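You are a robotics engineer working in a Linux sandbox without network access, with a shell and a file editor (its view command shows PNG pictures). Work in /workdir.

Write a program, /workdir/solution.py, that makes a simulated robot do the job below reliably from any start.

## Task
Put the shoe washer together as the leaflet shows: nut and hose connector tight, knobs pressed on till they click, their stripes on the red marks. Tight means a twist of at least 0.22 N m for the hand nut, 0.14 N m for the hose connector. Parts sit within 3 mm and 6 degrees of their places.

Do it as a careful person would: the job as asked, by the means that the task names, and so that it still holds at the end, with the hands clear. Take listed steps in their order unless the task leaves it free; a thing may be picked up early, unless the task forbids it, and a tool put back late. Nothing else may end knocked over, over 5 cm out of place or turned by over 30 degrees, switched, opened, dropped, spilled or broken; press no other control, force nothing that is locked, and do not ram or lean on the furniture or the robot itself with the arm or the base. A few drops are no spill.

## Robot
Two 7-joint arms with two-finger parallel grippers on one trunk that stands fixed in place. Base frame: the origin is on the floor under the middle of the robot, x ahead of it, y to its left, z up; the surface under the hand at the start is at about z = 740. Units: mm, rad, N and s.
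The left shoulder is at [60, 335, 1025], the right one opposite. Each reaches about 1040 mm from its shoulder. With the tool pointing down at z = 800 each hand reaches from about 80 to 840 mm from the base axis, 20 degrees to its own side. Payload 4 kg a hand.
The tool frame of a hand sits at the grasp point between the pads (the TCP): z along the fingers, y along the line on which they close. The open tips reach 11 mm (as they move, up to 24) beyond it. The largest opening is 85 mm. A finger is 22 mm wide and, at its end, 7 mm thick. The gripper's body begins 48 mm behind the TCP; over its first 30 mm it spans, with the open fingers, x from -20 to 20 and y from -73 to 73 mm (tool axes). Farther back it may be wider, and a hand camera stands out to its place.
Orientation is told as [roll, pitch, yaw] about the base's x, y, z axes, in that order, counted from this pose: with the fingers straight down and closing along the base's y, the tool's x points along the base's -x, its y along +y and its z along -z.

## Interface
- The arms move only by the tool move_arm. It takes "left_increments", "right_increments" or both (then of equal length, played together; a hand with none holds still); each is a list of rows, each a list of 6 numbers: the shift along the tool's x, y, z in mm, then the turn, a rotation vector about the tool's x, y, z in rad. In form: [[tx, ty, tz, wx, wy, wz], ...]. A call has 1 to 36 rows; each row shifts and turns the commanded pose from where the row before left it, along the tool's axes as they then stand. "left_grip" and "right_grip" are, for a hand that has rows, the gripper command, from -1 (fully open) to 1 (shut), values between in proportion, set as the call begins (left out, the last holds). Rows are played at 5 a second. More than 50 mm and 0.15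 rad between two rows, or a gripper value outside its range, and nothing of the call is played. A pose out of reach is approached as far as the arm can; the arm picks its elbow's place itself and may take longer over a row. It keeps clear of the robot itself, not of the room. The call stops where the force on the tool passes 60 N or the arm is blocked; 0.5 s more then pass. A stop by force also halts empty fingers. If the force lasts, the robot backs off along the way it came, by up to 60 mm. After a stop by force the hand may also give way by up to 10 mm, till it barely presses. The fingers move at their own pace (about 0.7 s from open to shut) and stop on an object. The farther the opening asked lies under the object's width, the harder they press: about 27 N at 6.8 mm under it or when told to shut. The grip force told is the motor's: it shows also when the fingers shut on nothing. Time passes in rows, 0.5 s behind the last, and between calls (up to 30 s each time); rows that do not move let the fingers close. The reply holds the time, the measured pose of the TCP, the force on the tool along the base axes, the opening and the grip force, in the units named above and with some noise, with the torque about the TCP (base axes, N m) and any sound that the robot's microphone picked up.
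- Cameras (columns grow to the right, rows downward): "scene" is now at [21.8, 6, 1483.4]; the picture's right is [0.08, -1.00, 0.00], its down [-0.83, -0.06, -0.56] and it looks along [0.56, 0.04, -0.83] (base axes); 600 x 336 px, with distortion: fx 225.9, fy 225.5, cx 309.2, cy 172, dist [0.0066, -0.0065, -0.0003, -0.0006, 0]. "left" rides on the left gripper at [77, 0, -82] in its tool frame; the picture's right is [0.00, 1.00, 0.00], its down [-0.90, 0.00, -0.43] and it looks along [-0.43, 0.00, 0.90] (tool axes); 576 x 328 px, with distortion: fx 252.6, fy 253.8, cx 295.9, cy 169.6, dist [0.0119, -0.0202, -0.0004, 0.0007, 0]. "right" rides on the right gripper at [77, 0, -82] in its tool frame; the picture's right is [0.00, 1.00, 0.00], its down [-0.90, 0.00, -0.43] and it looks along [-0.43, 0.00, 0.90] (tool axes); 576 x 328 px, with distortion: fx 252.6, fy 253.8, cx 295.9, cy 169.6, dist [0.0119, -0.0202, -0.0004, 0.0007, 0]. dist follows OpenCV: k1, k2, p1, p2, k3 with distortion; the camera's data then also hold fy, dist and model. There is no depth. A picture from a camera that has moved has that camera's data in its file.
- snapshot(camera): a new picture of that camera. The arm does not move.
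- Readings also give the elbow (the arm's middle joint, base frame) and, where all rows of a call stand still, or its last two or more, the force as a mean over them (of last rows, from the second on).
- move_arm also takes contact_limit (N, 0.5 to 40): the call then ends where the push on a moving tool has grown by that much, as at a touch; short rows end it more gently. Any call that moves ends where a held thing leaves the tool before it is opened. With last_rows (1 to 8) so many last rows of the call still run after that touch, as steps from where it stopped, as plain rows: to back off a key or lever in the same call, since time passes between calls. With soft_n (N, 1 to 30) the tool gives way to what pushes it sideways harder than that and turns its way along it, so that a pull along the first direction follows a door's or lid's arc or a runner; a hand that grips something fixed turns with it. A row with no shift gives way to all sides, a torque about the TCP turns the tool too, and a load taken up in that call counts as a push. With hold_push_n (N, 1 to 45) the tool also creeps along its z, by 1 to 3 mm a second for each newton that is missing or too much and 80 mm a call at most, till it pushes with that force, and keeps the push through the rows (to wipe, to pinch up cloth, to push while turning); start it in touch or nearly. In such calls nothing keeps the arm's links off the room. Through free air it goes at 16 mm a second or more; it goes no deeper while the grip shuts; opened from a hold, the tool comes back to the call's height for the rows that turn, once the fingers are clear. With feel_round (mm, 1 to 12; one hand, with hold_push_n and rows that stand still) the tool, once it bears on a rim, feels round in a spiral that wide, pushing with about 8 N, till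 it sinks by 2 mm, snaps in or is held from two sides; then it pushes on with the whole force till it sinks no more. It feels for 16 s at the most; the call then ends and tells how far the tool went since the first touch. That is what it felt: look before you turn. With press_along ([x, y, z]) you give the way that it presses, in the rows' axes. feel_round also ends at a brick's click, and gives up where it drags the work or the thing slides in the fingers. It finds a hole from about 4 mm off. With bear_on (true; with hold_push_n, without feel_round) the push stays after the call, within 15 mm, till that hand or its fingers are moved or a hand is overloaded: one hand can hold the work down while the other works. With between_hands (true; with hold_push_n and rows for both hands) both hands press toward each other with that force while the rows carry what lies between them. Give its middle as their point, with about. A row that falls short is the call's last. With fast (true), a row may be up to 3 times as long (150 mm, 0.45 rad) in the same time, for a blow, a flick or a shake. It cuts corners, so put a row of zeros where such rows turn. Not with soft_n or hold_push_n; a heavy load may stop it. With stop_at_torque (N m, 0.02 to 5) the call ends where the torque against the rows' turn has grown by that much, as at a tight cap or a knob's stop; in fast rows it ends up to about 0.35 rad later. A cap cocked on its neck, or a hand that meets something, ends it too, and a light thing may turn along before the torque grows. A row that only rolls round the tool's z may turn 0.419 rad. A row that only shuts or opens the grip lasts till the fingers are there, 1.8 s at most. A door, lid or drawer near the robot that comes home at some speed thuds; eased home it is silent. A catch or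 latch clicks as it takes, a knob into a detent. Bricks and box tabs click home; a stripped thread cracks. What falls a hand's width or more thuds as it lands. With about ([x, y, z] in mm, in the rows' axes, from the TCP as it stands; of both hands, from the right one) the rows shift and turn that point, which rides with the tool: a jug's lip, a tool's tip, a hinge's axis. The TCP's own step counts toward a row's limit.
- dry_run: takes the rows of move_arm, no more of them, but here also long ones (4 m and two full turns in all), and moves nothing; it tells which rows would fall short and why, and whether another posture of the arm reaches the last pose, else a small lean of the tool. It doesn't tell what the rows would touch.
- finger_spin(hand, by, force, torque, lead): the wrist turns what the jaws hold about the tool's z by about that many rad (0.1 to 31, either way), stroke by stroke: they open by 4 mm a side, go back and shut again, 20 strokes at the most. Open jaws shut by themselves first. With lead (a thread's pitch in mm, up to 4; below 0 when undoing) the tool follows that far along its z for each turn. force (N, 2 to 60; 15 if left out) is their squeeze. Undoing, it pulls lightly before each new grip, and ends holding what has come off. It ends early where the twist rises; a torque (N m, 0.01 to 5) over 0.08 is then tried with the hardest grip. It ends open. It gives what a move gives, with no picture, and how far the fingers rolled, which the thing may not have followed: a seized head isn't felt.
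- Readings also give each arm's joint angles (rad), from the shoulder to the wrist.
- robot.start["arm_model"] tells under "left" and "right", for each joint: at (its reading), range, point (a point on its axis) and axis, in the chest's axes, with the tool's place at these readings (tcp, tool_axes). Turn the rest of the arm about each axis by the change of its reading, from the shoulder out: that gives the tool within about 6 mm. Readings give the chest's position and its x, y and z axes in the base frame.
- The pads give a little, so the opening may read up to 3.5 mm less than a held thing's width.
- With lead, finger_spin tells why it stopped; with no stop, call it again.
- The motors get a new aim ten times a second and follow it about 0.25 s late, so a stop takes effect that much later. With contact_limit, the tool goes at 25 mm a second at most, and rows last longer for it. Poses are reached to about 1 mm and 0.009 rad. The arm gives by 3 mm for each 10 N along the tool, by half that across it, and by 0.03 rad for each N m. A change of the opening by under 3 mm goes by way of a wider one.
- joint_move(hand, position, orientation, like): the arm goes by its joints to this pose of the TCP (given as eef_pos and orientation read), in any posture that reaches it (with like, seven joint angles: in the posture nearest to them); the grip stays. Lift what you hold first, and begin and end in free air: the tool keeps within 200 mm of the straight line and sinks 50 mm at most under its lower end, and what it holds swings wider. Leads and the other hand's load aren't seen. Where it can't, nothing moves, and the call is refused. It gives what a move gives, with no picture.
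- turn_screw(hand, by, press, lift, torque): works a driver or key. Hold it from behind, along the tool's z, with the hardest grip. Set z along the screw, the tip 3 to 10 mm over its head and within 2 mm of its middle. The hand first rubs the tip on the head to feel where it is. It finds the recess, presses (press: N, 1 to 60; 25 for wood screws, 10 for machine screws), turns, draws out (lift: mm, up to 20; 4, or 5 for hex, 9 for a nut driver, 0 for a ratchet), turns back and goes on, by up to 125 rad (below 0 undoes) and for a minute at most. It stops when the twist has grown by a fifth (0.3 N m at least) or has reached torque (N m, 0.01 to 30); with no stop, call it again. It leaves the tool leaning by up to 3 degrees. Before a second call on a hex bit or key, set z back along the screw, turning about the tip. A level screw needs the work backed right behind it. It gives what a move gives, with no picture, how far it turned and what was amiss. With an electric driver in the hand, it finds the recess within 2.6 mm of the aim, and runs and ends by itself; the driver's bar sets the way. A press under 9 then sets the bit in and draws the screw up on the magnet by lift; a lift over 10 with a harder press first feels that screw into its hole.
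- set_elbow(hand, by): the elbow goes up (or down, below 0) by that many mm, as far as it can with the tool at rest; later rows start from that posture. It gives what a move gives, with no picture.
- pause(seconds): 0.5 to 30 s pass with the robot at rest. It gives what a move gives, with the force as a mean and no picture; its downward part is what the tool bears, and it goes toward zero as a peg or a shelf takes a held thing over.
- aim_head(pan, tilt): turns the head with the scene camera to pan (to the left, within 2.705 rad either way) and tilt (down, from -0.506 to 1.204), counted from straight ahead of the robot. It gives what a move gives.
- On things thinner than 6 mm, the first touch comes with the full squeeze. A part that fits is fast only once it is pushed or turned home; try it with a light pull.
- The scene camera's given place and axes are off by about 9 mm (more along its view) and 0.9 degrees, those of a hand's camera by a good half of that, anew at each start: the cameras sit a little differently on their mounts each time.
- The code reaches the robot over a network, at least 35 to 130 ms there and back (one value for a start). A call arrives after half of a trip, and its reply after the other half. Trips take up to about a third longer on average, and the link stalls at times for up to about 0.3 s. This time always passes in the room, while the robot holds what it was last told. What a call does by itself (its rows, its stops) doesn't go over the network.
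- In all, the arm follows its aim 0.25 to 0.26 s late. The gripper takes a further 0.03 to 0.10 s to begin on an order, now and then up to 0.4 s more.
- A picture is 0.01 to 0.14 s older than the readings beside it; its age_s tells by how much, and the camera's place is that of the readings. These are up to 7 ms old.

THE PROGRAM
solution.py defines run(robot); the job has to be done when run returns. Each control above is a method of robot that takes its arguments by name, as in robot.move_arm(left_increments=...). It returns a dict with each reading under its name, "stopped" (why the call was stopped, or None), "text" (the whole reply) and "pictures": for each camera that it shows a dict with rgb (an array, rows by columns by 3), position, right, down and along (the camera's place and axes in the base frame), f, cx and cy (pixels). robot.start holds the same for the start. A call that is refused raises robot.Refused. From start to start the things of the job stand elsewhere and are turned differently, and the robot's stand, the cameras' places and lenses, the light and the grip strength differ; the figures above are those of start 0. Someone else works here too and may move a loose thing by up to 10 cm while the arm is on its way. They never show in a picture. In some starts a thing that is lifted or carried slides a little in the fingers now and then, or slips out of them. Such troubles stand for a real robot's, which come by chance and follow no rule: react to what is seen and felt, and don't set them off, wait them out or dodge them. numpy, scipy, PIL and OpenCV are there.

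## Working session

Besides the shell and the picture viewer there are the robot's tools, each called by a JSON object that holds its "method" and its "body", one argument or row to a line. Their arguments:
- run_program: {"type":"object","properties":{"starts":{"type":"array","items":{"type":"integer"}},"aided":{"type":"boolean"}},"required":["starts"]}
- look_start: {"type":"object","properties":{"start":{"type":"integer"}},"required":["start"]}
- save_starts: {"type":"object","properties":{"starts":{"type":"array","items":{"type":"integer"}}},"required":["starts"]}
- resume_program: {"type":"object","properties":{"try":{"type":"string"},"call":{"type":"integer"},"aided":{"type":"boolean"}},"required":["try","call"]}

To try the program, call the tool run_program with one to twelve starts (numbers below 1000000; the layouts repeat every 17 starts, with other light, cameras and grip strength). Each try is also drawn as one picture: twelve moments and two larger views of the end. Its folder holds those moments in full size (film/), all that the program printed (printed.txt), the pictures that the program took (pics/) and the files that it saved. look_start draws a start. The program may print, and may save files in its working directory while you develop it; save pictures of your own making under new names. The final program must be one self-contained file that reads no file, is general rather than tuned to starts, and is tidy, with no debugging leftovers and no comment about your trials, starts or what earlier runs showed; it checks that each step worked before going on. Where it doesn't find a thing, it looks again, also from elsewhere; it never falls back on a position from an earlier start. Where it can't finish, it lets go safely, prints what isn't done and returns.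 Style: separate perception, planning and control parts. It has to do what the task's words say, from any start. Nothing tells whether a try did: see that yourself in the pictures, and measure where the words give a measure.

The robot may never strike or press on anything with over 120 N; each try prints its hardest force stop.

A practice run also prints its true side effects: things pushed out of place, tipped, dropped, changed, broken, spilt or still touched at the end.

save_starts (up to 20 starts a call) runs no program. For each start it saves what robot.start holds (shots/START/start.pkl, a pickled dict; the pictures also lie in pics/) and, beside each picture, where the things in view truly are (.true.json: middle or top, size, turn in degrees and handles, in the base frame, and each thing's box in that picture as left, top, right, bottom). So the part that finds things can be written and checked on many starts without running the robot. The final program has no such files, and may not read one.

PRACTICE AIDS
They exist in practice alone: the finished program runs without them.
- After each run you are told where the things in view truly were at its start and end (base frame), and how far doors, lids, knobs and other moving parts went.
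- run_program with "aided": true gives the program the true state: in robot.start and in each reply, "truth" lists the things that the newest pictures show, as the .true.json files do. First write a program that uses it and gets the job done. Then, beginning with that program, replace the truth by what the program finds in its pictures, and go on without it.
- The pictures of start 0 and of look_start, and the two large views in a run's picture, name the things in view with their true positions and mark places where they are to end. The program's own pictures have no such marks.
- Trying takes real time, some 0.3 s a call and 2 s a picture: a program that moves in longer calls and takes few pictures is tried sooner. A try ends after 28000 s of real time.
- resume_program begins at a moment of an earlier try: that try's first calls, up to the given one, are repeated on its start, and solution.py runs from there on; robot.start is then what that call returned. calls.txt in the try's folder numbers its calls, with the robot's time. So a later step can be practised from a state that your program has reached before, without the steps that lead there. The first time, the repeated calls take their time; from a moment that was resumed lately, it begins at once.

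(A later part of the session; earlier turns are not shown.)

View /workdir/v/b302.png

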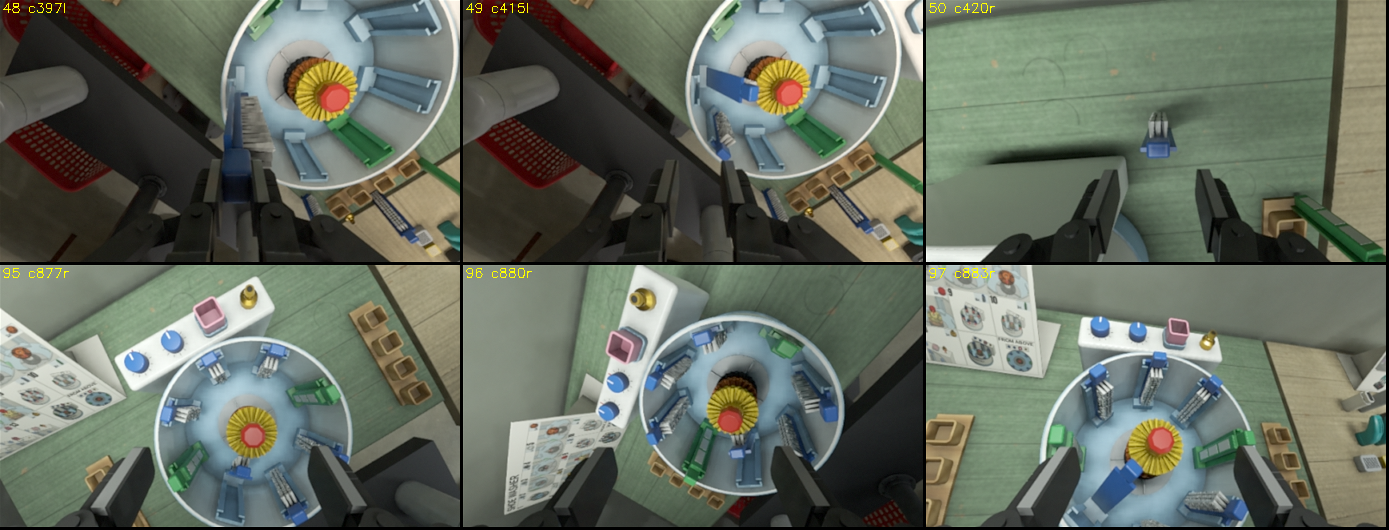

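View /workdir/v/b300.png

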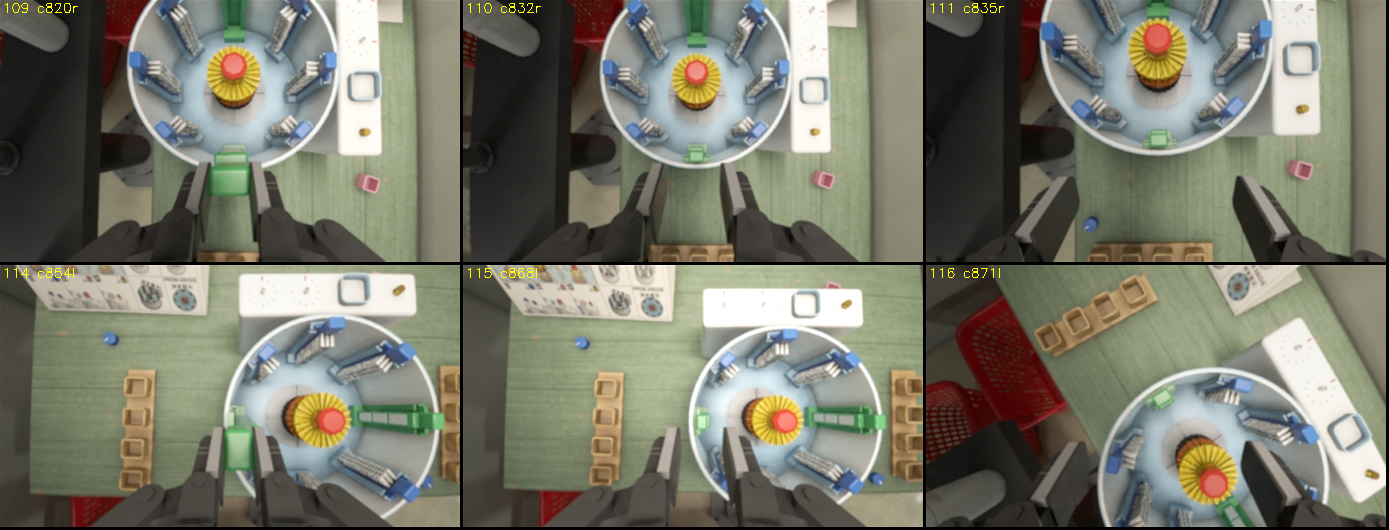

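```bash
cd /workdir; ls; ls runs | tail -5; wc -l src/*.py solution.py
```

```text
__pycache__
build.py
dev
pics
runs
shots
solution.py
src
src_014
src_016
src_018
src_020
src_022
src_023
src_026
src_030
start0
truth_all.txt
v
030_start304
030_start305
030_start306
030_start307
030_start308
    19 src/00_head.py
   264 src/10_geometry.py
   251 src/20_shapes.py
   243 src/30_vision.py
   465 src/40_finding.py
   135 src/45_scene.py
   212 src/50_paths.py
   325 src/60_grasps.py
   137 src/70_hand.py
   291 src/75_fitting.py
   464 src/80_job.py
  2778 solution.py
  5584 total
```

```bash
cd /workdir; cat src/80_job.py
```

```text
# ======================================================================================
# Control: the job
# ======================================================================================

class Unfinished(Exception):
    """The job can't go on."""


class Job:
    SURVEY_FLOOR = 285.0    # nothing on the table is as high as this
    PERCH_FLOOR = 345.0     # from here a move by the joints can't sink to anything

    def __init__(self, robot):
        self.hands = [Hand(robot, side) for side in SIDES]
        self.first_views = [hand.view(robot.start["pictures"][hand.side]) for hand in self.hands]
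        for view in self.first_views:
            view.camera.balance([view])
        self.scene = Scene(locate_washer(self.first_views))
        self.planner = Planner(self.scene, [hand.arm for hand in self.hands])
        self.pending = None     # the site at which a part may have been left unchecked

    # ---- moving about

    def room(self, hand, opening=None, loaded=True):
        """The room for a hand as it is, and also at another opening."""
        openings = (hand.opening, hand.opening if opening is None else opening)
        return Room(hand.arm, self.planner.obstacles(hand.arm), openings, hand.load if loaded else None)

    def drive(self, hand, pose, opening=None, onward=()):
        """Takes a hand to a pose, if there is a way and the arm can also go `onward` from there."""
        hand.lift_elbow()
        for way in itertools.islice(self.room(hand, opening).routes(hand.aim, pose), 4):
            if hand.can_follow([*way, *onward]):
                with suppress(OutOfReach):
                    hand.follow(way, still=1, opening=opening)
                    hand.lift_elbow()
                    return True
                break
        note("no way", pose, side=hand.side, q=hand.joints)  #DEBUG
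        return False

    def unwind(self, hand):
        """Brings an arm that has swung round its shoulder back to its usual posture, high above the table."""
        note("UNWIND", hand.pose, side=hand.side, q=hand.joints)  #DEBUG
        for perch in hand.arm.perches(hand.aim):
            lift = self.PERCH_FLOOR - self.room(hand).heights(perch)[0]
            if self.drive(hand, raised(perch, lift)) and hand.take_posture():
                note("unwound", hand.pose, q=hand.joints)  #DEBUG
                return

    def travel(self, hand, pose, opening=None, onward=()):
        """Like `drive`, but with the other hand out of the way and the arm's posture looked after."""
        for other in self.hands:
            if other is not hand and pose is not hand.arm.rest:
                self.park(other)
        if hand.winding > 1.5:
            self.unwind(hand)
        arrived = self.drive(hand, pose, opening, onward)
        if hand.winding > 1.5 and (len(onward) or not arrived) or hand.joints[1] < 0.1 and not arrived:
            self.unwind(hand)
            arrived = self.drive(hand, pose, opening, onward)
        return arrived

    def park(self, hand):
        if gap(hand.aim, hand.arm.rest)[0] > 20 and not self.travel(hand, hand.arm.rest):
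            raise Setback(f"the {hand.side} hand found no way to its rest")

    # ---- looking

    def look_at(self, target, distance, hands=None, **wishes):
        """A view of a point, by the first of the hands that can take one; None if none can."""
        def remoteness(hand):
            return norm(hand.aim[:2, 3] - target[:2]) - 300 * np.sign(target[1]) * hand.arm.sign

        for hand in hands or sorted(self.hands, key=remoteness):
            for pose in viewpoints(self.room(hand, FULL_OPENING), target, distance, hand.aim, **wishes)[:9:2]:
                may_open = hand.load is None and hand.aim[2, 3] > TABLE_HEIGHT + 280
                if self.travel(hand, pose, FULL_OPENING if may_open else None):
                    view = hand.look()
                    keep(self, hand, "at")  #DEBUG
                    return view
        return None

    def look_round(self, target, distance, count=2, **wishes):
        """Views of a point from several directions."""
        views = []
        for _ in range(count):
            view = self.look_at(target, distance, earlier=[view.eye for view in views], **wishes)
            views += [view] if view else []
        return views

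    def study_washer(self, hand):
        """Views of the tub from three sides, by which a camera is calibrated and the washer measured."""
        for _ in range(3):
            target = self.scene.washer[:3, 3] + 150 * UP
            views = [self.look_at(target, 290, [hand], roll=roll, wish=tilted(0.4, side), floor=self.SURVEY_FLOOR)
                     for roll, side in ((1.7, 4.2), (0, 2.1), (-1.7, 0))]
            views = [view for view in views if view]
            fit = calibrate(views, locate_rails(views, self.scene.washer)) if len(views) > 1 else None
            note("calibrated", fit and fit.pose, share=fit and fit.share)  #DEBUG
            if fit and fit.share > 0.8:
                self.scene.washer = fit.pose
                return views
            hand.camera.mount = np.eye(4)
            wide = self.look_round(np.array([480, 0, TABLE_HEIGHT]), 520, hands=[hand], floor=self.SURVEY_FLOOR)
            self.scene.washer = locate_washer([*wide, *self.first_views])
        raise Unfinished("the washer wasn't found")

    def survey(self, hand, offset=(0, 0), roll=None):
        """Views of a hand's side of the table."""
        middle = self.scene.washer[:3, 3] + (*offset, 0)
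        across = (215, 430, 640) if hand.side == "left" else (-50, -270, -480)
        spots = [(x, y) for number, y in enumerate(across) for x in (230, 30, -160)[::(-1) ** number]]
        views = [self.look_at(middle + (x, y, 0), 450, [hand], roll=roll, floor=self.SURVEY_FLOOR) for x, y in spots]
        return [view for view in views if view]

    def get_bearings(self):
        for hand in self.hands:
            hand.ease_wrist()
            self.park(hand)
        tub_views, views = [], []
        for hand in self.hands:
            tub_views += self.study_washer(hand)
            own = self.survey(hand)
            hand.camera.balance(own)
            views += own
        self.scene.orient(views, tub_views)
        self.scene.seek_missing(views)
        self.scene.plain = [part for part in self.scene.loose if self.scene.stands_free(part)]
        self.search(views=views)

    def search_rounds(self, place):
        """Batches of views: round a place, into and behind the washer, then twice over the whole table."""
        middle = self.scene.washer[:3, 3]
        if place is not None:
            yield self.look_round(np.r_[place[:2], TABLE_HEIGHT + 40], 400, 3)
        yield [*self.look_round(middle + 60 * UP, 400),
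               *(view for y in (-110, 130) for view in self.look_round(middle + (330, y, 0), 420, 1))]
        for offset, roll in (((50, 40), 1.6), ((-40, -50), -1.6)):
            for hand in self.hands:
                yield self.survey(hand, offset, roll)

    def search(self, place=None, views=()):
        """Looks for the missing parts, from more and more places."""
        rounds, views = self.search_rounds(place), [*views]
        while self.scene.missing():
            note("SEARCH", None, missing=[kind.name for kind in self.scene.missing()], place=place)  #DEBUG
            fresh = next(rounds, None)
            if fresh is None:
                return
            views += fresh
            self.scene.forget_gone(fresh)
            self.scene.seek_missing(views)

    def inspect(self, part):
        """Takes a close look at a part, from all round if it has tumbled, and seeks it if it isn't there."""
        place, views = part.middle, self.look_round(part.middle, 290 if part.kind.is_long else 240)
        if views:
            self.scene.reassess(part, views)
        if part in self.scene.loose and part.kind.tumbles and not part.is_upright:
            aslant = [self.look_at(part.middle, 240, wish=tilted(0.7, side)) for side in deg([60, 180, 300])]
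            views = [*filter(None, aslant), *views]
            self.scene.reassess(part, views)
        if part not in self.scene.loose:
            self.scene.seek_missing(views)
            self.search(place, views)

    # ---- picking up

    def choose(self, seats):
        """The plans for the next part of a step."""
        kind = seats[0].kind
        for _ in range(2):
            if len(self.scene.parts(kind)) < len(seats):
                self.search()
            for _ in range(2 * len(seats)):
                unsure = [part for part in self.scene.parts(kind) if not part.views and part not in self.scene.plain]
                if unsure:
                    self.inspect(unsure[0])
            if self.scene.parts(kind):
                break
        else:
            raise Unfinished(f"no {kind.name} was found")
        plans = self.planner.next_plans(seats)
        if not plans:
            for part in self.scene.parts(kind):
                self.inspect(part)
            plans = self.planner.next_plans(seats)
        if not plans:
            self.planner.refused.clear()
            self.push_clear(self.planner.shoves(kind))
            raise Setback(f"no {kind.name} could be gripped")
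        return plans

    def push_clear(self, shoves):
        """Pushes a part out of a tight place, if there is a way to, and sees where it has got."""
        if shoves:
            hand, shove = self.approach(shoves)
            note("shove " + shove.part.kind.name, shove.tool, side=hand.side, cost=shove.cost, stroke=shove.stroke, slant=np.degrees(slant(shove.tool)))  #DEBUG
            hand.settle(lifted(shove.tool, [30])[0], within=0.8)
            if not hand.go(shove.tool, 12, still=1, contact_limit=3):
                hand.go(shift(*shove.stroke) @ shove.tool, 12, contact_limit=3)
                shove.part.pose = shift(*(hand.pose - shove.tool)[:2, 3]) @ shove.part.pose
                note("shoved", hand.pose, F=hand.force)  #DEBUG
                hand.go(shift(*-5 * unit(shove.stroke)) @ hand.aim)
            hand.rise(HOVER)
            self.inspect(shove.part)

    def approach(self, plans):
        """Takes a hand over the first of the plans that its arm really reaches."""
        untried = (plan for plan in plans if not self.planner.is_refused(plan.arm, plan.tool))
        for plan in itertools.islice(untried, 8):
            hand = next(hand for hand in self.hands if hand.arm is plan.arm)
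            self.planner.refused.append(plan)
            if self.travel(hand, plan.hover, plan.opening, [plan.tool]):
                return hand, self.planner.refused.pop()
        raise Setback("no way leads to the part")

    def pick_up(self, seats):
        """Grips a part for one of the seats; gives the hand and the seat."""
        hand, plan = self.approach(self.choose(seats))
        part = plan.part
        for _ in range(3):
            note("plan " + part.kind.name, plan.tool, side=hand.side, cost=plan.cost, slant=np.degrees(slant(plan.tool)), opening=plan.opening, seat=plan.seat.pose[:3, 3], way=plan.seat.way)  #DEBUG
            view, seen_from = hand.look(), hand.pose
            keep(self, hand, "hover")  #DEBUG
            if not self.scene.confirm(part, view):
                if part.views:      # it has had a close look already, so it may just show badly from this side
                    self.planner.refused.append(plan)
                self.inspect(part)
                raise Setback(f"the {part.kind.name} wasn't where it had been")
            for gone in self.scene.forget_gone([view], but=part):
                self.search(gone.middle, [view])
            hand, plan = self.approach(self.planner.plans([part], [plan.seat], [hand.arm], plan.tool))
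            if gap(seen_from, hand.pose)[0] < 40 and not self.scene.missing():
                break
        self.planner.refused.append(plan)   # till the part is in its seat, so that a grasp that fails isn't repeated
        self.grasp(hand, plan)
        return hand, plan.seat

    def grasp(self, hand, plan):
        part = plan.part
        hand.settle(lifted(plan.tool, [30])[0], within=0.8)
        blocked = hand.go(plan.tool, 12, still=1, contact_limit=5) and gap(hand.pose, plan.tool)[0] > 3
        if not blocked:
            error = step_between(plan.tool, hand.pose) * (1, 0, 1, 0, 1, 0)
            hand.grip(0)
        note("grip", None, blocked=blocked, opening=hand.opening, width=plan.width, F=hand.force, M=hand.torque, off=step_between(plan.tool, hand.pose) * (1, 1, 1, 57, 57, 57))  #DEBUG
        if blocked or abs(hand.opening - plan.width) > 4.5:
            hand.grip(plan.opening)
            hand.go(plan.hover, 20)
            self.inspect(part)
            raise Setback(f"the fingers missed the {part.kind.name}")
        hand.load = Part(part.kind, inverse(plan.tool @ nudge(error)) @ part.pose)
        self.scene.forget(part)

    # ---- putting in

    def carry(self, hand, seats, margin):
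        """Brings the held part over one of the seats, measures both, and gives the way in."""
        for _ in range(3):
            placings = self.planner.placings(hand.arm, hand.load, hand.opening, seats, hand.aim)
            for placing in placings[:12:1 + len(placings) // 8]:
                site = Site(hand, self.scene.washer, placing)
                if self.travel(hand, site.tool(placing.seat.entry + ABOVE_MOUTH), onward=[site.tool(placing.drop)]):
                    break
            else:
                return None
            view, held = hand.look(), Part(hand.load.kind, hand.pose @ hand.load.pose)
            keep(self, hand, "held")  #DEBUG
            seen = fit_held(view, held, hand.pose, self.scene.bodies(), margin)
            note("held " + held.kind.name, None, slip=step_between(np.eye(4), inverse(hand.pose) @ seen @ inverse(hand.load.pose)) * (1, 1, 1, 57, 57, 57), slant=np.degrees(slant(hand.pose)), drop=placing.drop, w=hand.opening, q=hand.joints)  #DEBUG
            hand.load.pose = inverse(hand.pose) @ seen
            if placing.seat.way != "rest":
                self.scene.track_washer(view, [Part(held.kind, seen)])
            site = Site(hand, self.scene.washer, placing)
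            cost, site.drop = (result[0] for result in place_costs(
                hand.arm, self.planner.obstacles(hand.arm), placing.seat, site.tool(0)[None], hand.opening, 1))
            if np.isfinite(cost) and gap(held.pose, seen)[1] < 0.06:
                return site
        return None

    def put_in(self, hand, seats):
        """Puts the held part in one of the seats; False if it is still in the hand."""
        for margin in (0.35, 0.08):     # at first the grasp is trusted, then rather the picture
            site = self.carry(hand, seats, margin)
            if site is None:
                return False
            self.pending = None if site.seat.way in ("screw", "rest") else site
            if FITTINGS[site.seat.way](site):
                self.finish(hand, site)
                return True
            hand.go(site.tool(site.seat.entry + ABOVE_MOUTH), 12)
            self.pending = None
        return False

    def finish(self, hand, site):
        """Tightens a part that is on a thread, lets go of it, draws back and checks that it stayed."""
        seat = site.seat
        if seat.way == "rest":
            self.scene.loose.append(Part(seat.kind, site.home))
        elif seat.way != "screw" or screw_home(site, self.room(hand, hand.opening + RELEASE, loaded=False)):
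            self.pending = site
        else:
            self.scene.loose.append(Part(seat.kind, raised(site.home, seat.travel / 2)))
            raise Setback(f"the {seat.kind.name} didn't draw tight")
        hand.let_go()
        hand.rise(max(HOVER, seat.entry + 50 - site.height), still=1)
        if self.pending and not self.accept_pending():
            raise Setback(f"the {seat.kind.name} isn't in its place")

    def accept_pending(self):
        """Counts the pending site's seat as filled if its part is seen in it; a knob is first turned to its mark."""
        site = self.pending
        seat, hand = site.seat, site.hand
        self.scene.filled[seat] = inverse(self.scene.washer) @ turned(site.home, heading(site.offset))
        error = self.check_seat(seat, hand)
        for _ in range(3 if seat.way == "click" else 0):
            if in_place(error) and abs(error[5]) > deg(2):
                self.twist_knob(site, -error[5])
                error = self.check_seat(seat, hand)
        if not in_place(error):
            del self.scene.filled[seat]
        self.pending = None
        return in_place(error)

    def check_seat(self, seat, hand):
        """How far a part is off its seat; if one view says that it is off, more are taken."""
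        views, likeness = [hand.look()], 0.3 if seat.way == "rail" else 0.15
        keep(self, hand, "seated")  #DEBUG
        self.scene.track_washer(views[0])
        error = self.scene.seat_error(seat, views, likeness)
        if not in_place(error):
            top = apply(self.scene.washer @ self.scene.filled[seat], (0, 0, seat.kind.height))
            error = self.scene.seat_error(seat, [*views, *self.look_round(top, 260, hands=[hand])], likeness)
        return error

    def twist_knob(self, site, angle):
        """Turns a knob that is on its shaft."""
        hand = site.hand
        if not self.travel(hand, site.tool(40), site.width + 14):
            raise Setback("no way leads to the knob")
        hand.go(site.tool(0), 12, still=1, contact_limit=5)
        hand.grip(0)
        site.offset = site.offset @ turn(z=angle)
        hand.go(site.tool(0), still=2, touching=True)
        hand.let_go()
        hand.rise(HOVER, still=1)

    def put_down(self, hand):
        """Stands or lays the held part on the table; failing that, it is lowered over a free place and let go."""
        tool, held = hand.pose, Part(hand.load.kind, hand.pose @ hand.load.pose)
        places = partial(self.planner.resting_places, hand.arm, held)
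        if any(self.put_in(hand, places(tilt)) for tilt in (STANDING, LYING, INVERTED)):
            return
        for seat in places(STANDING)[::8]:
            over = shift(*(self.scene.washer @ seat.pose - held.pose)[:3, 3]) @ tool
            if self.travel(hand, raised(over, 40 - self.room(hand).heights(over)[0])):
                break
        hand.go(raised(hand.aim, -self.room(hand).heights(hand.aim)[0]), 12, contact_limit=3)
        hand.let_go()

    # ---- the whole

    def fill_one(self, seats):
        hand, seat = self.pick_up(seats)
        gripped, goal = hand.aim, inverse(self.scene.washer) @ hand.pose @ hand.load.pose
        if hand.rise(8, contact_limit=10):
            hand.go(gripped, touching=True)
            if seat.way == "screw" and norm((goal - seat.pose)[:2, 3]) < 4:
                self.finish(hand, Site(hand, self.scene.washer, Placing(0, seat, turned(seat.pose, heading(goal)), 0)))
                return
            hand.let_go()
            raise Setback(f"the {seat.kind.name} is held fast")
        hand.rise(62)
        if not self.put_in(hand, [seat]) and not (len(seats) > 1 and self.put_in(hand, seats)):
            raise Setback(f"the {seat.kind.name} didn't go in")
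        self.planner.refused.clear()

    def free(self, hand):
        """Lifts a hand clear of whatever it is at; unless it carries a part, it lets go first."""
        if hand.load is None and hand.width < hand.opening - 2:
            hand.let_go()
        if self.room(hand).clearance(hand.aim) < 10:
            hand.rise(60, contact_limit=12)

    def recover(self):
        """Frees the hands, lifts them clear and finds what has gone astray."""
        for hand in self.hands:
            if gap(hand.aim, hand.arm.rest)[0] > 20:
                self.free(hand)
                place = hand.pose[:3, 3]
                if hand.load is not None:
                    self.put_down(hand)
                if self.pending:
                    self.accept_pending()
                self.search(place)

    def fill(self, step):
        """Fills the seats of one of the leaflet's steps."""
        tries, upset = 14 + 4 * len(step), False
        tries = 7 + 3 * len(step)  #DEBUG
        while upset or self.scene.vacant(step):
            if tries == 0: note("SKIP STEP"); self.recover(); self.scene.filled.update({seat: seat.pose for seat in self.scene.vacant(step)}); SKIPPED.append(step); return  #DEBUG
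            if tries == 0:
                raise Unfinished(f"the {step[0].kind.name} couldn't be fitted")
            tries -= 1
            try:
                if upset:
                    self.recover()
                    upset = False
                else:
                    self.fill_one(self.scene.vacant(step))
            except Setback as setback:
                print(f"Trying again: {setback}.")
                upset = True

    def check_all(self):
        """Looks the washer over, and takes the parts that are no longer in place off the list."""
        views = self.look_round(apply(self.scene.washer, (60, 0, TUB_TOP)), 330, 3)
        for view in views:
            self.scene.track_washer(view)
        for seat in [seat for seat in self.scene.filled if seat.way != "slide"]:
            if self.scene.seat_error(seat, views) is None:
                del self.scene.filled[seat]

    def assemble(self):
        self.get_bearings()
        for _ in range(2):
            for step in self.scene.steps:
                self.fill(step)
            self.check_all()
            if SKIPPED: return  #DEBUG
            if not self.scene.vacant():
                break

    def withdraw(self):
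        """Ends with empty hands, clear of everything."""
        for hand in self.hands:
            for _ in range(3):
                try:
                    if hand.load is not None:
                        self.put_down(hand)
                    self.free(hand)
                    self.park(hand)
                    break
                except Setback as setback:
                    print(f"Withdrawing: {setback}.")


def in_place(error):
    return error is not None and norm(error[:2]) < 2.7 and abs(error[2]) < 4


def run(robot):
    job = Job(robot)
    try:
        job.assemble()
    except (Unfinished, Setback, robot.Refused) as reason:
        print(f"Stopping: {reason}.")
    job.withdraw()
    vacant = ", ".join(seat.kind.name for seat in job.scene.vacant())
    print("=" * 2000)  #DEBUG
    print(f"Not fitted: {vacant}." if vacant else "The shoe washer is together.")
```

```bash
cd /workdir; cat src/45_scene.py; cat dev/fl.py
```

```text
# ======================================================================================
# Perception: what is known of the scene
# ======================================================================================

# The plainest parts are sought first, since each one found accounts for some of the pictures.
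SEARCH_ORDER = (BRUSH, FILTER, *RINGS.values(), DISC, NUT, CUP, CONNECTOR, KNOB, SPACER)


class Scene:
    """The washer, the furniture, the loose parts and those that are in their seats."""

    def __init__(self, washer):
        self.washer, self.steps = washer, leaflet_steps()
        self.table, self.loose = None, []
        self.furniture = [Body(WALL, frame(washer[:3, 3] + (70, 0, 0)))]    # till it has been seen
        self.plain = []     # the parts that have stood on the bare table from the first: one view tells their pose
        self.filled = {}    # for each filled seat, its part's pose in the washer's frame
        self.blanks = {kind: [] for kind in SEARCH_ORDER}   # where a part was believed to be, but wasn't

    def fitted(self, without=None):
        return [Part(seat.kind, self.washer @ pose) for seat, pose in self.filled.items() if seat is not without]

    def fixed(self):
        return [Body(WASHER_HULL, self.washer), *self.furniture, *self.fitted()]

    def bodies(self, *without):
        return [*self.fixed(), *(part for part in self.loose if part not in without)]

    def forget(self, *parts):
        self.loose = [part for part in self.loose if part not in parts]

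    @contextmanager
    def without(self, part):
        """The scene as it will be once a part has been taken away."""
        loose = self.loose
        self.forget(part)
        yield
        self.loose = loose

    def vacant(self, seats=None):
        return [seat for seat in seats or itertools.chain(*self.steps) if seat not in self.filled]

    def parts(self, kind):
        return [part for part in self.loose if part.kind is kind]

    def missing(self):
        """How many parts of each kind are neither in a seat nor known to lie about."""
        wanted = [seat.kind for seat in self.vacant()]
        counts = {kind: wanted.count(kind) - len(self.parts(kind)) for kind in SEARCH_ORDER}
        return {kind: count for kind, count in counts.items() if count > 0}

    def stands_free(self, part):
        return (part.is_upright and abs(part.above_table) < 0.5
                and all(body.distance(part.pose[:3, 3]) > 5 for body in self.fixed()))

    def orient(self, views, tub_views):
        """Settles the side that the console is on and fits washer, cameras and furniture."""
        self.washer = facing([*views, *tub_views], self.washer)
        cameras = list({id(view.camera): view.camera for view in tub_views}.values())
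        near = [view for view in views if norm((view.eye - self.washer[:3, 3])[:2]) < 330]
        fit = fit_edges([*tub_views, *near], Body(WASHER, self.washer), np.multiply(LEVEL, 3), (3, 2, 1.5),
                        cameras=cameras)
        note("orient", fit.pose, share=fit.share, mounts=[step_between(np.eye(4), c.mount) * (1, 1, 1, 57, 57, 57) for c in cameras])  #DEBUG
        self.washer = fit.pose
        self.table, self.furniture = find_furniture([Sight(view, self.fixed()[:1]) for view in views], self.washer)

    def forget_gone(self, views, but=None):
        """Forgets the loose parts that fresh views show not to be where they were, and gives them."""
        sights = [Sight(view, self.bodies()) for view in views]
        agreements = [match(part, sights, new=False) for part in self.loose]
        gone = [part for part, agreement in zip(self.loose, agreements)
                if agreement.views > 0.7 and agreement.overlap < 0.3 and part is not but]
        for part, agreement in zip(self.loose, agreements):  #DEBUG
            if agreement.views > 0.7 and agreement.overlap < 0.45: note("weak " + part.kind.name, part.pose, overlap=agreement.overlap, views=agreement.views)  #DEBUG
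        self.forget(*gone)
        return gone

    def seek_missing(self, views):
        bodies = self.bodies()
        sights = [Sight(view, bodies) for view in views]
        for kind, count in self.missing().items():
            before = len(self.loose)  #DEBUG
            self.loose += find(kind, sights, self.table, bodies, count, self.blanks[kind])
            for part in self.loose[before:]: note("found " + kind.name, part.pose, m=getattr(part, "m", None) and (part.m.overlap, part.m.views, part.share))  #DEBUG

    def reassess(self, part, views):
        """Works out a loose part's pose anew from close views; forgets the part if it isn't there."""
        bodies = self.bodies(part)
        sights = [Sight(view, bodies) for view in views]
        place, fit = part.middle, estimate(part.kind, part.middle, sights, bodies, [part.pose])
        agreement = match(Part(part.kind, fit.pose), sights, new=False)
        note("reassess " + part.kind.name, fit.pose, share=fit.share, overlap=agreement.overlap, moved=gap(part.pose, fit.pose))  #DEBUG
        part.pose, part.views = fit.pose, views
        if agreement.overlap < 0.45 or fit.share < 0.35 or collides(part, bodies):
            self.forget(part)
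            self.blanks[part.kind].append(place)

    def confirm(self, part, view):
        """Corrects a loose part's pose, if a fresh view shows it about where it was."""
        bodies = self.bodies(part)
        fit = measure(part, [*part.views, view], bodies)
        seen = Part(part.kind, fit.pose)
        agreement = match(seen, [Sight(view, bodies)], new=False)
        share = fit_edges([view], seen, np.multiply(LEVEL, 0.3), (1.5,), bodies).share
        note("confirm " + part.kind.name, fit.pose, share=share, overlap=agreement.overlap, views=agreement.views, moved=step_between(part.pose, fit.pose) * (1, 1, 1, 57, 57, 57))  #DEBUG
        moved = norm(seen.middle - part.middle)
        # The hand's shadow dulls the colours, so crisp edges make up for a poor overlap.
        least_overlap = 0.2 if part.views and moved < 1.5 else max(0.3, 1 - share)
        if share < 0.55 or moved > 10 or agreement.overlap < least_overlap:
            return False
        part.pose = fit.pose
        return True

    def track_washer(self, view, others=()):
        """Follows the washer, which isn't fixed to the table; False if the view doesn't show it as expected."""
        for spread, reaches in ((2, (3, 2, 1.5)), (10, (16, 10, 6, 3, 2, 1.5))):
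            fit = fit_edges([view], Body(WASHER, self.washer), np.multiply(LEVEL, spread), reaches,
                            [*self.fitted(), *others])
            note("washer", None, share=fit.share, moved=step_between(self.washer, fit.pose)[[0, 1, 5]] * (1, 1, 57), doubt=fit.doubt[[0, 1, 5]] * (1, 1, 57))  #DEBUG
            if fit.share > 0.65:
                step = abs(step_between(self.washer, fit.pose))
                if np.any((step > np.multiply(LEVEL, 0.9) + 3 * fit.doubt)[[0, 1, 5]]):
                    self.washer = fit.pose
                return True
        return False

    def seat_error(self, seat, views, likeness=0.15):
        """The step from a filled seat to its part as the views show it; None if the part isn't there."""
        part = Part(seat.kind, self.washer @ self.filled[seat])
        bodies = [Body(WASHER, self.washer), *self.fitted(seat)]
        start = aligned(part, views, bodies) if seat.kind is KNOB else part
        fit = fit_edges(views, start, (1, 1, 2, 1e-5, 1e-5, 0.1), (4, 2, 1.5), bodies)
        agreement = match(Part(seat.kind, fit.pose), [Sight(view, bodies) for view in views], new=False)
        note("seated " + seat.kind.name, None, share=fit.share, overlap=agreement.overlap, views=agreement.views, error=step_between(part.pose, fit.pose)[[0, 1, 2, 5]] * (1, 1, 1, 57))  #DEBUG
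        return step_between(part.pose, fit.pose) if agreement.overlap * fit.share > likeness else None
from ds import *
class Fin:
    """a try of the final build: cameras are calibrated again from its first pictures"""
    def __init__(s,run,start,W):
        d=glob.glob(f'/workdir/runs/{run:03d}_start{start}')[0]; s.cams={c:Camera() for c in SIDES}
        s.fs=[f for f in sorted(glob.glob(d+'/pics/*.json'),key=lambda f:int(f.split('/')[-1].split('_')[0])) if '/000_' not in f and 'true' not in f]
        s.calls=[int(f.split('/')[-1].split('_')[0]) for f in s.fs]; s.W=W
        for side in SIDES:
            idx=[i for i,f in enumerate(s.fs) if side in f][:12]; vs=[s.view(i,85) for i in idx]
            s.cams[side].balance(vs[3:]); fit=calibrate(vs[:3],s.W); s.W=fit.pose
    def view(s,i,opening=45):
        f=s.fs[i]; p=json.load(open(f)); p['rgb']=cv2.imread(f[:-4]+'png')[:,:,::-1].copy(); c=f.split('_')[-1][:-5]
        tool=frame(p['position'],Rotation.from_matrix(np.array([p[k] for k in ('right','down','along')]).T).as_matrix())@inverse(CAMERA_ON_TOOL)
        v=View(p,s.cams[c],tool,[Body(finger_solids(opening),tool)]); v.name=f'{i} c{s.calls[i]}{c[0]}'; v.tool=tool; return v
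def Wof(x,y,yaw): a=deg(yaw+90); return frame((x-31.5*np.cos(a),y-31.5*np.sin(a),740))@turn(z=a)
```

```bash
cd /workdir; sed -n 1,243p src/30_vision.py
```

```text
# ======================================================================================
# Perception: pictures, colours and model fitting
# ======================================================================================

CAMERA_ON_TOOL = frame((77, 0, -82), turn(y=-deg(25.5))[:3, :3] @ np.array([[0, -1, 0], [1, 0, 0], [0, 0, 1]]))
TABLE_TINT = np.array([-0.15, -0.24])
# Hue range (degrees) and the saturations from which a colour begins to count and counts in full,
# in the plane of log(red / green) and log(blue / green).
HUES = {"blue": (92, 176, 0.13, 0.23), "green": (192, 252, 0.42, 0.6), "red": (-24, 2, 0.5, 0.8),
        "pink": (-14, 32, 0.15, 0.3), "orange": (-68, -38, 0.45, 0.7), "yellow": (-92, -74, 0.4, 0.65),
        "brass": (-92, -66, 0.4, 0.65), "wood": (-70, -40, 0.1, 0.22), "pale": (125, 175, 0.06, 0.14),
        "deep blue": (105, 139, 0.24, 0.4)}
# Colours without a hue: the brightness, counted from the table's, at which they begin to count and count in full.
SHADES = {"black": (0.2, -0.3), "bristle": (-1.1, -0.7), "grey": (-0.3, 0.2), "white": (0.0, 0.4), "print": (0.0, 0.4)}
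TELLING = (*HUES, *SHADES, "table")


@dataclass
class Camera:
    """What has been learnt about a camera: how it really sits, its colour cast and its exposure."""
    mount: np.ndarray = field(default_factory=lambda: np.eye(4))
    cast: np.ndarray = field(default_factory=lambda: np.zeros(2))
    level: float = 4.5      # log brightness of the table

    def balance(self, views):
        """Takes cast and exposure from the table, whose green is the commonest tint of its sort."""
        steep = [view.rays(view.grid)[:, 2].reshape(view.grid.shape[:2]) < -0.75 for view in views]
        tints = np.vstack([view.tint[1::3, 1::3][chosen] for view, chosen in zip(views, steep)])
        lights = np.concatenate([view.light[1::3, 1::3][chosen] for view, chosen in zip(views, steep)])
        tint = TABLE_TINT
        for width in (0.1, 0.08, 0.06, 0.05, 0.05):
            weights = np.exp(-(norm(tints - tint) / width) ** 2) * (lights > 3.5) + 1e-12
            tint = weights @ tints / weights.sum()
        self.cast, self.level = tint - TABLE_TINT, weights @ lights / weights.sum()
        for view in views:
            view.rated.clear()


class View:
    """One picture, with the means to go between its pixels and the room."""

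    def __init__(self, picture, camera, tool, screens=()):
        self.rgb, self.camera, self.screens = np.asarray(picture["rgb"], np.float32), camera, list(screens)
        axes = np.array([picture[name] for name in ("right", "down", "along")], float).T
        # The camera's place is taken from the tool's reading, since the moves are made by that.
        self.told = frame((tool @ CAMERA_ON_TOOL)[:3, 3], Rotation.from_matrix(axes).as_matrix())
        self.focus = np.array([picture["f"], picture.get("fy", picture["f"])])
        self.centre = np.array([picture["cx"], picture["cy"]])
        self.lens = np.array(picture.get("dist", np.zeros(5)), float)
        self.size = np.array(self.rgb.shape[1::-1])
        self.grid = np.stack(np.meshgrid(*(np.arange(1, size, 3, dtype=np.int16) for size in self.size)), -1)
        logs = np.log(cv2.GaussianBlur(self.rgb, (0, 0), 0.6) + 6)
        self.tint, self.light, self.rated = logs[..., ::2] - logs[..., 1:2], logs.mean(2), {}

    @property
    def pose(self):
        return self.told @ self.camera.mount

    @property
    def eye(self):
        return self.pose[:3, 3]

    def pixels(self, local):
        """Pixels of points given in the camera's frame; points behind it land far outside."""
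        depth = np.maximum(local[..., 2], 1e-3)
        x, y = np.clip(local[..., 0] / depth, -9, 9), np.clip(local[..., 1] / depth, -9, 9)
        k1, k2, p1, p2, k3, fx, fy, cx, cy = np.r_[self.lens, self.focus, self.centre].tolist()
        square = np.minimum(x * x + y * y, 2.5)
        radial = 1 + square * (k1 + square * (k2 + square * k3)) + 2 * (p1 * y + p2 * x)
        return np.stack([(x * radial + p2 * square) * fx + cx, (y * radial + p1 * square) * fy + cy], -1)

    def project(self, points):
        return self.pixels(apply(inverse(self.pose), points))

    def rays(self, pixels):
        matrix = np.array([[self.focus[0], 0, self.centre[0]], [0, self.focus[1], self.centre[1]], [0, 0, 1]])
        flat = cv2.undistortPoints(np.array(pixels, float).reshape(-1, 1, 2), matrix, self.lens)[:, 0]
        return unit(np.c_[flat, np.ones(len(flat))]) @ self.pose[:3, :3].T

    def holds(self, pixels, border=1.0):
        return np.all((pixels >= border) & (pixels <= self.size - 1 - border), axis=-1)

    def sees(self, points, others=()):
        """Which points lie in the picture with nothing known in front of them."""
        offsets = points - self.eye
        free = first_hit([*self.screens, *others], self.eye, unit(offsets)) > norm(offsets) - 2
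        return free & self.holds(self.project(points))

    def evidence(self, colour):
        """How much each pixel looks like one of the telling colours, from 0 to 1."""
        if colour not in self.rated:
            self.rated[colour] = np.rint(255 * self._rate(colour)).astype(np.uint8)
        return self.rated[colour] * np.float32(1 / 255)

    def _rate(self, colour):
        tint, light = self.tint - self.camera.cast, self.light - self.camera.level
        if colour in HUES:
            low, high, faint, full = HUES[colour]
            off = abs(wrap(np.degrees(np.arctan2(tint[..., 1], tint[..., 0])) - (low + high) / 2, 360))
            return ramp(off - (high - low) / 2, 7, 0) * ramp(norm(tint), faint, full)
        if colour in SHADES:
            return ramp(norm(tint - (0, -0.02)), 0.19, 0.11) * ramp(light, *SHADES[colour])
        return ramp(norm(tint - TABLE_TINT), 0.14, 0.08)


def sample(image, pixels):
    """Bicubic values of an image at a table of pixels."""
    table = np.ascontiguousarray(pixels, np.float32)
    return cv2.remap(image, table[..., 0], table[..., 1], cv2.INTER_CUBIC, borderMode=cv2.BORDER_REPLICATE)


class Edges:
    """The edges of a body that a view should show, and where the picture really has them."""

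    def __init__(self, view, body, others=(), spacing=3.0):
        self.view = view
        eye = apply(inverse(body.pose), view.eye)
        found = [solid.edge_points(eye, spacing * norm(solid.middle - eye) / view.focus[0]) for solid in body.solids]
        local, along = (np.vstack(part) for part in zip(*found))
        points, along = apply(body.pose, local), along @ body.pose[:3, :3].T
        pixels = view.project(points)
        tangent = view.project(points + along) - pixels
        distance = norm(points - view.eye)
        keep = view.holds(pixels, 3) & (norm(tangent) * distance > 0.1 * view.focus[0])
        self.local, self.pixels, self.tangent = local[keep], pixels[keep], unit(tangent[keep])
        self.normal = self.tangent[:, ::-1] * (1, -1)
        self.count = 0
        if keep.any():
            self._keep_real(body, [*view.screens, *others], distance[keep])

    def _keep_real(self, body, others, distance):
        """Keeps the edges in sight at which the colour or the slope of the surface changes."""
        flanks = np.vstack([self.pixels + offset * self.normal for offset in (-0.4, 0.4)])
        rays = self.view.rays(flanks)
        depth, index, normals = (part.reshape(2, len(distance), *part.shape[1:])
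                                 for part in body.cast(self.view.eye, rays))
        wider = self.view.rays(np.vstack([self.pixels + offset * self.normal for offset in (-2, 2)]))
        screened = first_hit(others, self.view.eye, wider).reshape(2, -1).min(0) < distance + 2
        colours = np.array([solid.colour for solid in body.solids] + [""])[index]
        differs = (colours[0] != colours[1]) | (dot(normals[0], normals[1]) < 0.75)
        keep = differs & ~screened & (depth.min(0) > distance - 3) & (depth.min(0) < distance + 12)
        self.local, self.pixels = self.local[keep], self.pixels[keep]
        self.tangent, self.normal = self.tangent[keep], self.normal[keep]
        self.colours, self.rise = colours[:, keep], (normals[1, keep, 2] - normals[0, keep, 2])
        self.count = int(keep.sum())

    def _slopes(self, image, steps, chosen=slice(None)):
        """Change of an image across each edge, at the given distances from it."""
        across = self.pixels[chosen, None] + self.normal[chosen, None] * steps[:, None]
        half, side = self.normal[chosen, None] * 0.7, self.tangent[chosen, None] * 0.8
        return sum(sample(image, across + half + offset) - sample(image, across - half + offset)
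                   for offset in (-side, side)) / 2

    def _expected_change(self, steps):
        """How well the picture changes as the colours on both sides, or light from above, demand."""
        response = np.zeros((self.count, len(steps)))
        telling = np.zeros(self.count, bool)
        differs = self.colours[0] != self.colours[1]
        for colour in np.unique(self.colours):
            sign = (self.colours[1] == colour) * 1.0 - (self.colours[0] == colour)
            chosen = differs & (sign != 0)
            if chosen.any() and colour in TELLING:
                image = self.view.evidence(colour)
                image = (image + self.view.evidence("deep blue")) / 2 if colour == "blue" else image
                response[chosen] += sign[chosen, None] * self._slopes(image, steps, chosen)
                telling |= chosen
        shaded = ~telling & (abs(self.rise) > 0.6) & np.all(self.colours != "", axis=0)
        if shaded.any():
            response[shaded] = 1.5 * np.sign(self.rise[shaded, None]) * self._slopes(self.view.light, steps, shaded)
        return response

    def measure(self, reach):
        """Finds each edge within `reach` pixels: by colour if that is far, else by contrast."""
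        steps = np.arange(-reach, reach + 0.01, 0.25 if reach <= 2 else 0.5)
        if reach <= 2:
            response = norm(self._slopes(self.view.rgb, steps)) / 60
        else:
            response = self._expected_change(steps)
        before, middle, after = response[:, :-2], response[:, 1:-1], response[:, 2:]
        peaks = np.where((middle > before) & (middle >= after), np.minimum(middle, 0.8), 0)
        best = np.argmax(peaks * np.exp(-(steps[1:-1] / reach) ** 2), axis=1)
        rows = np.arange(self.count)
        before, middle, after = before[rows, best], middle[rows, best], after[rows, best]
        between = np.clip((after - before) / np.maximum(2 * (2 * middle - before - after), 1e-6), -0.5, 0.5)
        self.found = self.pixels + self.normal * (steps[best + 1] + between * (steps[1] - steps[0]))[:, None]
        self.weight = ramp(peaks[rows, best], 0.06, 0.4)

    def misses(self, camera_from_body):
        return dot(self.view.pixels(apply(camera_from_body, self.local)) - self.found, self.normal)


def solve(misses, weights, spreads, drift, scale):
    """Robust least squares over small steps, each of which has a prior spread about `-drift`."""
    spreads, step = np.asarray(spreads, float), np.zeros(len(spreads))
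    current = misses(step)
    jacobian = np.array([(misses(probe) - current) * 100 for probe in np.diag(spreads) / 100]).T
    for _ in range(5):
        weight = weights / (1 + ((current + jacobian @ step) / scale) ** 2) / max(scale, 0.7) ** 2
        normal = jacobian.T @ (weight[:, None] * jacobian) + np.eye(len(spreads))
        step = -np.linalg.solve(normal, jacobian.T @ (weight * current) + drift / spreads)
    return step * spreads, np.sqrt(np.diag(np.linalg.inv(normal))) * spreads


@dataclass
class Fit:
    pose: np.ndarray
    share: float        # of the expected edges, the share that lies where the pose puts it
    doubt: np.ndarray   # standard deviation of the pose's six numbers


def fit_edges(views, body, spreads, reaches=(6, 3, 2, 1.5), others=(), pivot=None, cameras=(), spacing=3.0):
    """Moves a body till its edges lie on those in the views.

    `spreads` tell how far it may shift and turn in the axes of `pivot` (by default the room's axes
    at the body).  The mounts of `cameras` are corrected along with it.
    """
    if pivot is None:
        pivot = frame(body.pose[:3, 3])
    spreads = np.r_[spreads, np.tile([6, 6, 6, 0.015, 0.015, 0.015], len(cameras))]
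    pose, drift, doubt, share = body.pose, np.zeros(len(spreads)), spreads, 0.0

    def moved(step):
        return pivot @ nudge(step) @ inverse(pivot) @ pose

    def misses(step):
        mounts = {id(camera): nudge(step[6 * number:]) for number, camera in enumerate(cameras, 1)}
        at, eyes = moved(step), [group.view.pose @ mounts.get(id(group.view.camera), np.eye(4)) for group in groups]
        return np.concatenate([group.misses(inverse(eye) @ at) for group, eye in zip(groups, eyes)])

    for reach in reaches:
        groups = [Edges(view, Body(body.solids, pose), others, spacing) for view in views]
        groups = [group for group in groups if group.count]
        if not groups:
            return Fit(pose, 0.0, spreads[:6])
        for group in groups:
            group.measure(reach)
        weights = np.concatenate([group.weight for group in groups])
        step, doubt = solve(misses, weights, spreads, drift, max(0.4, reach / 4))
        share = float(np.mean((abs(misses(step)) < max(0.9, reach / 3)) & (weights > 0.15)))
        pose, drift = moved(step), drift + step
        for number, camera in enumerate(cameras, 1):
            camera.mount = camera.mount @ nudge(step[6 * number:])
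    return Fit(pose, share, doubt[:6])
```

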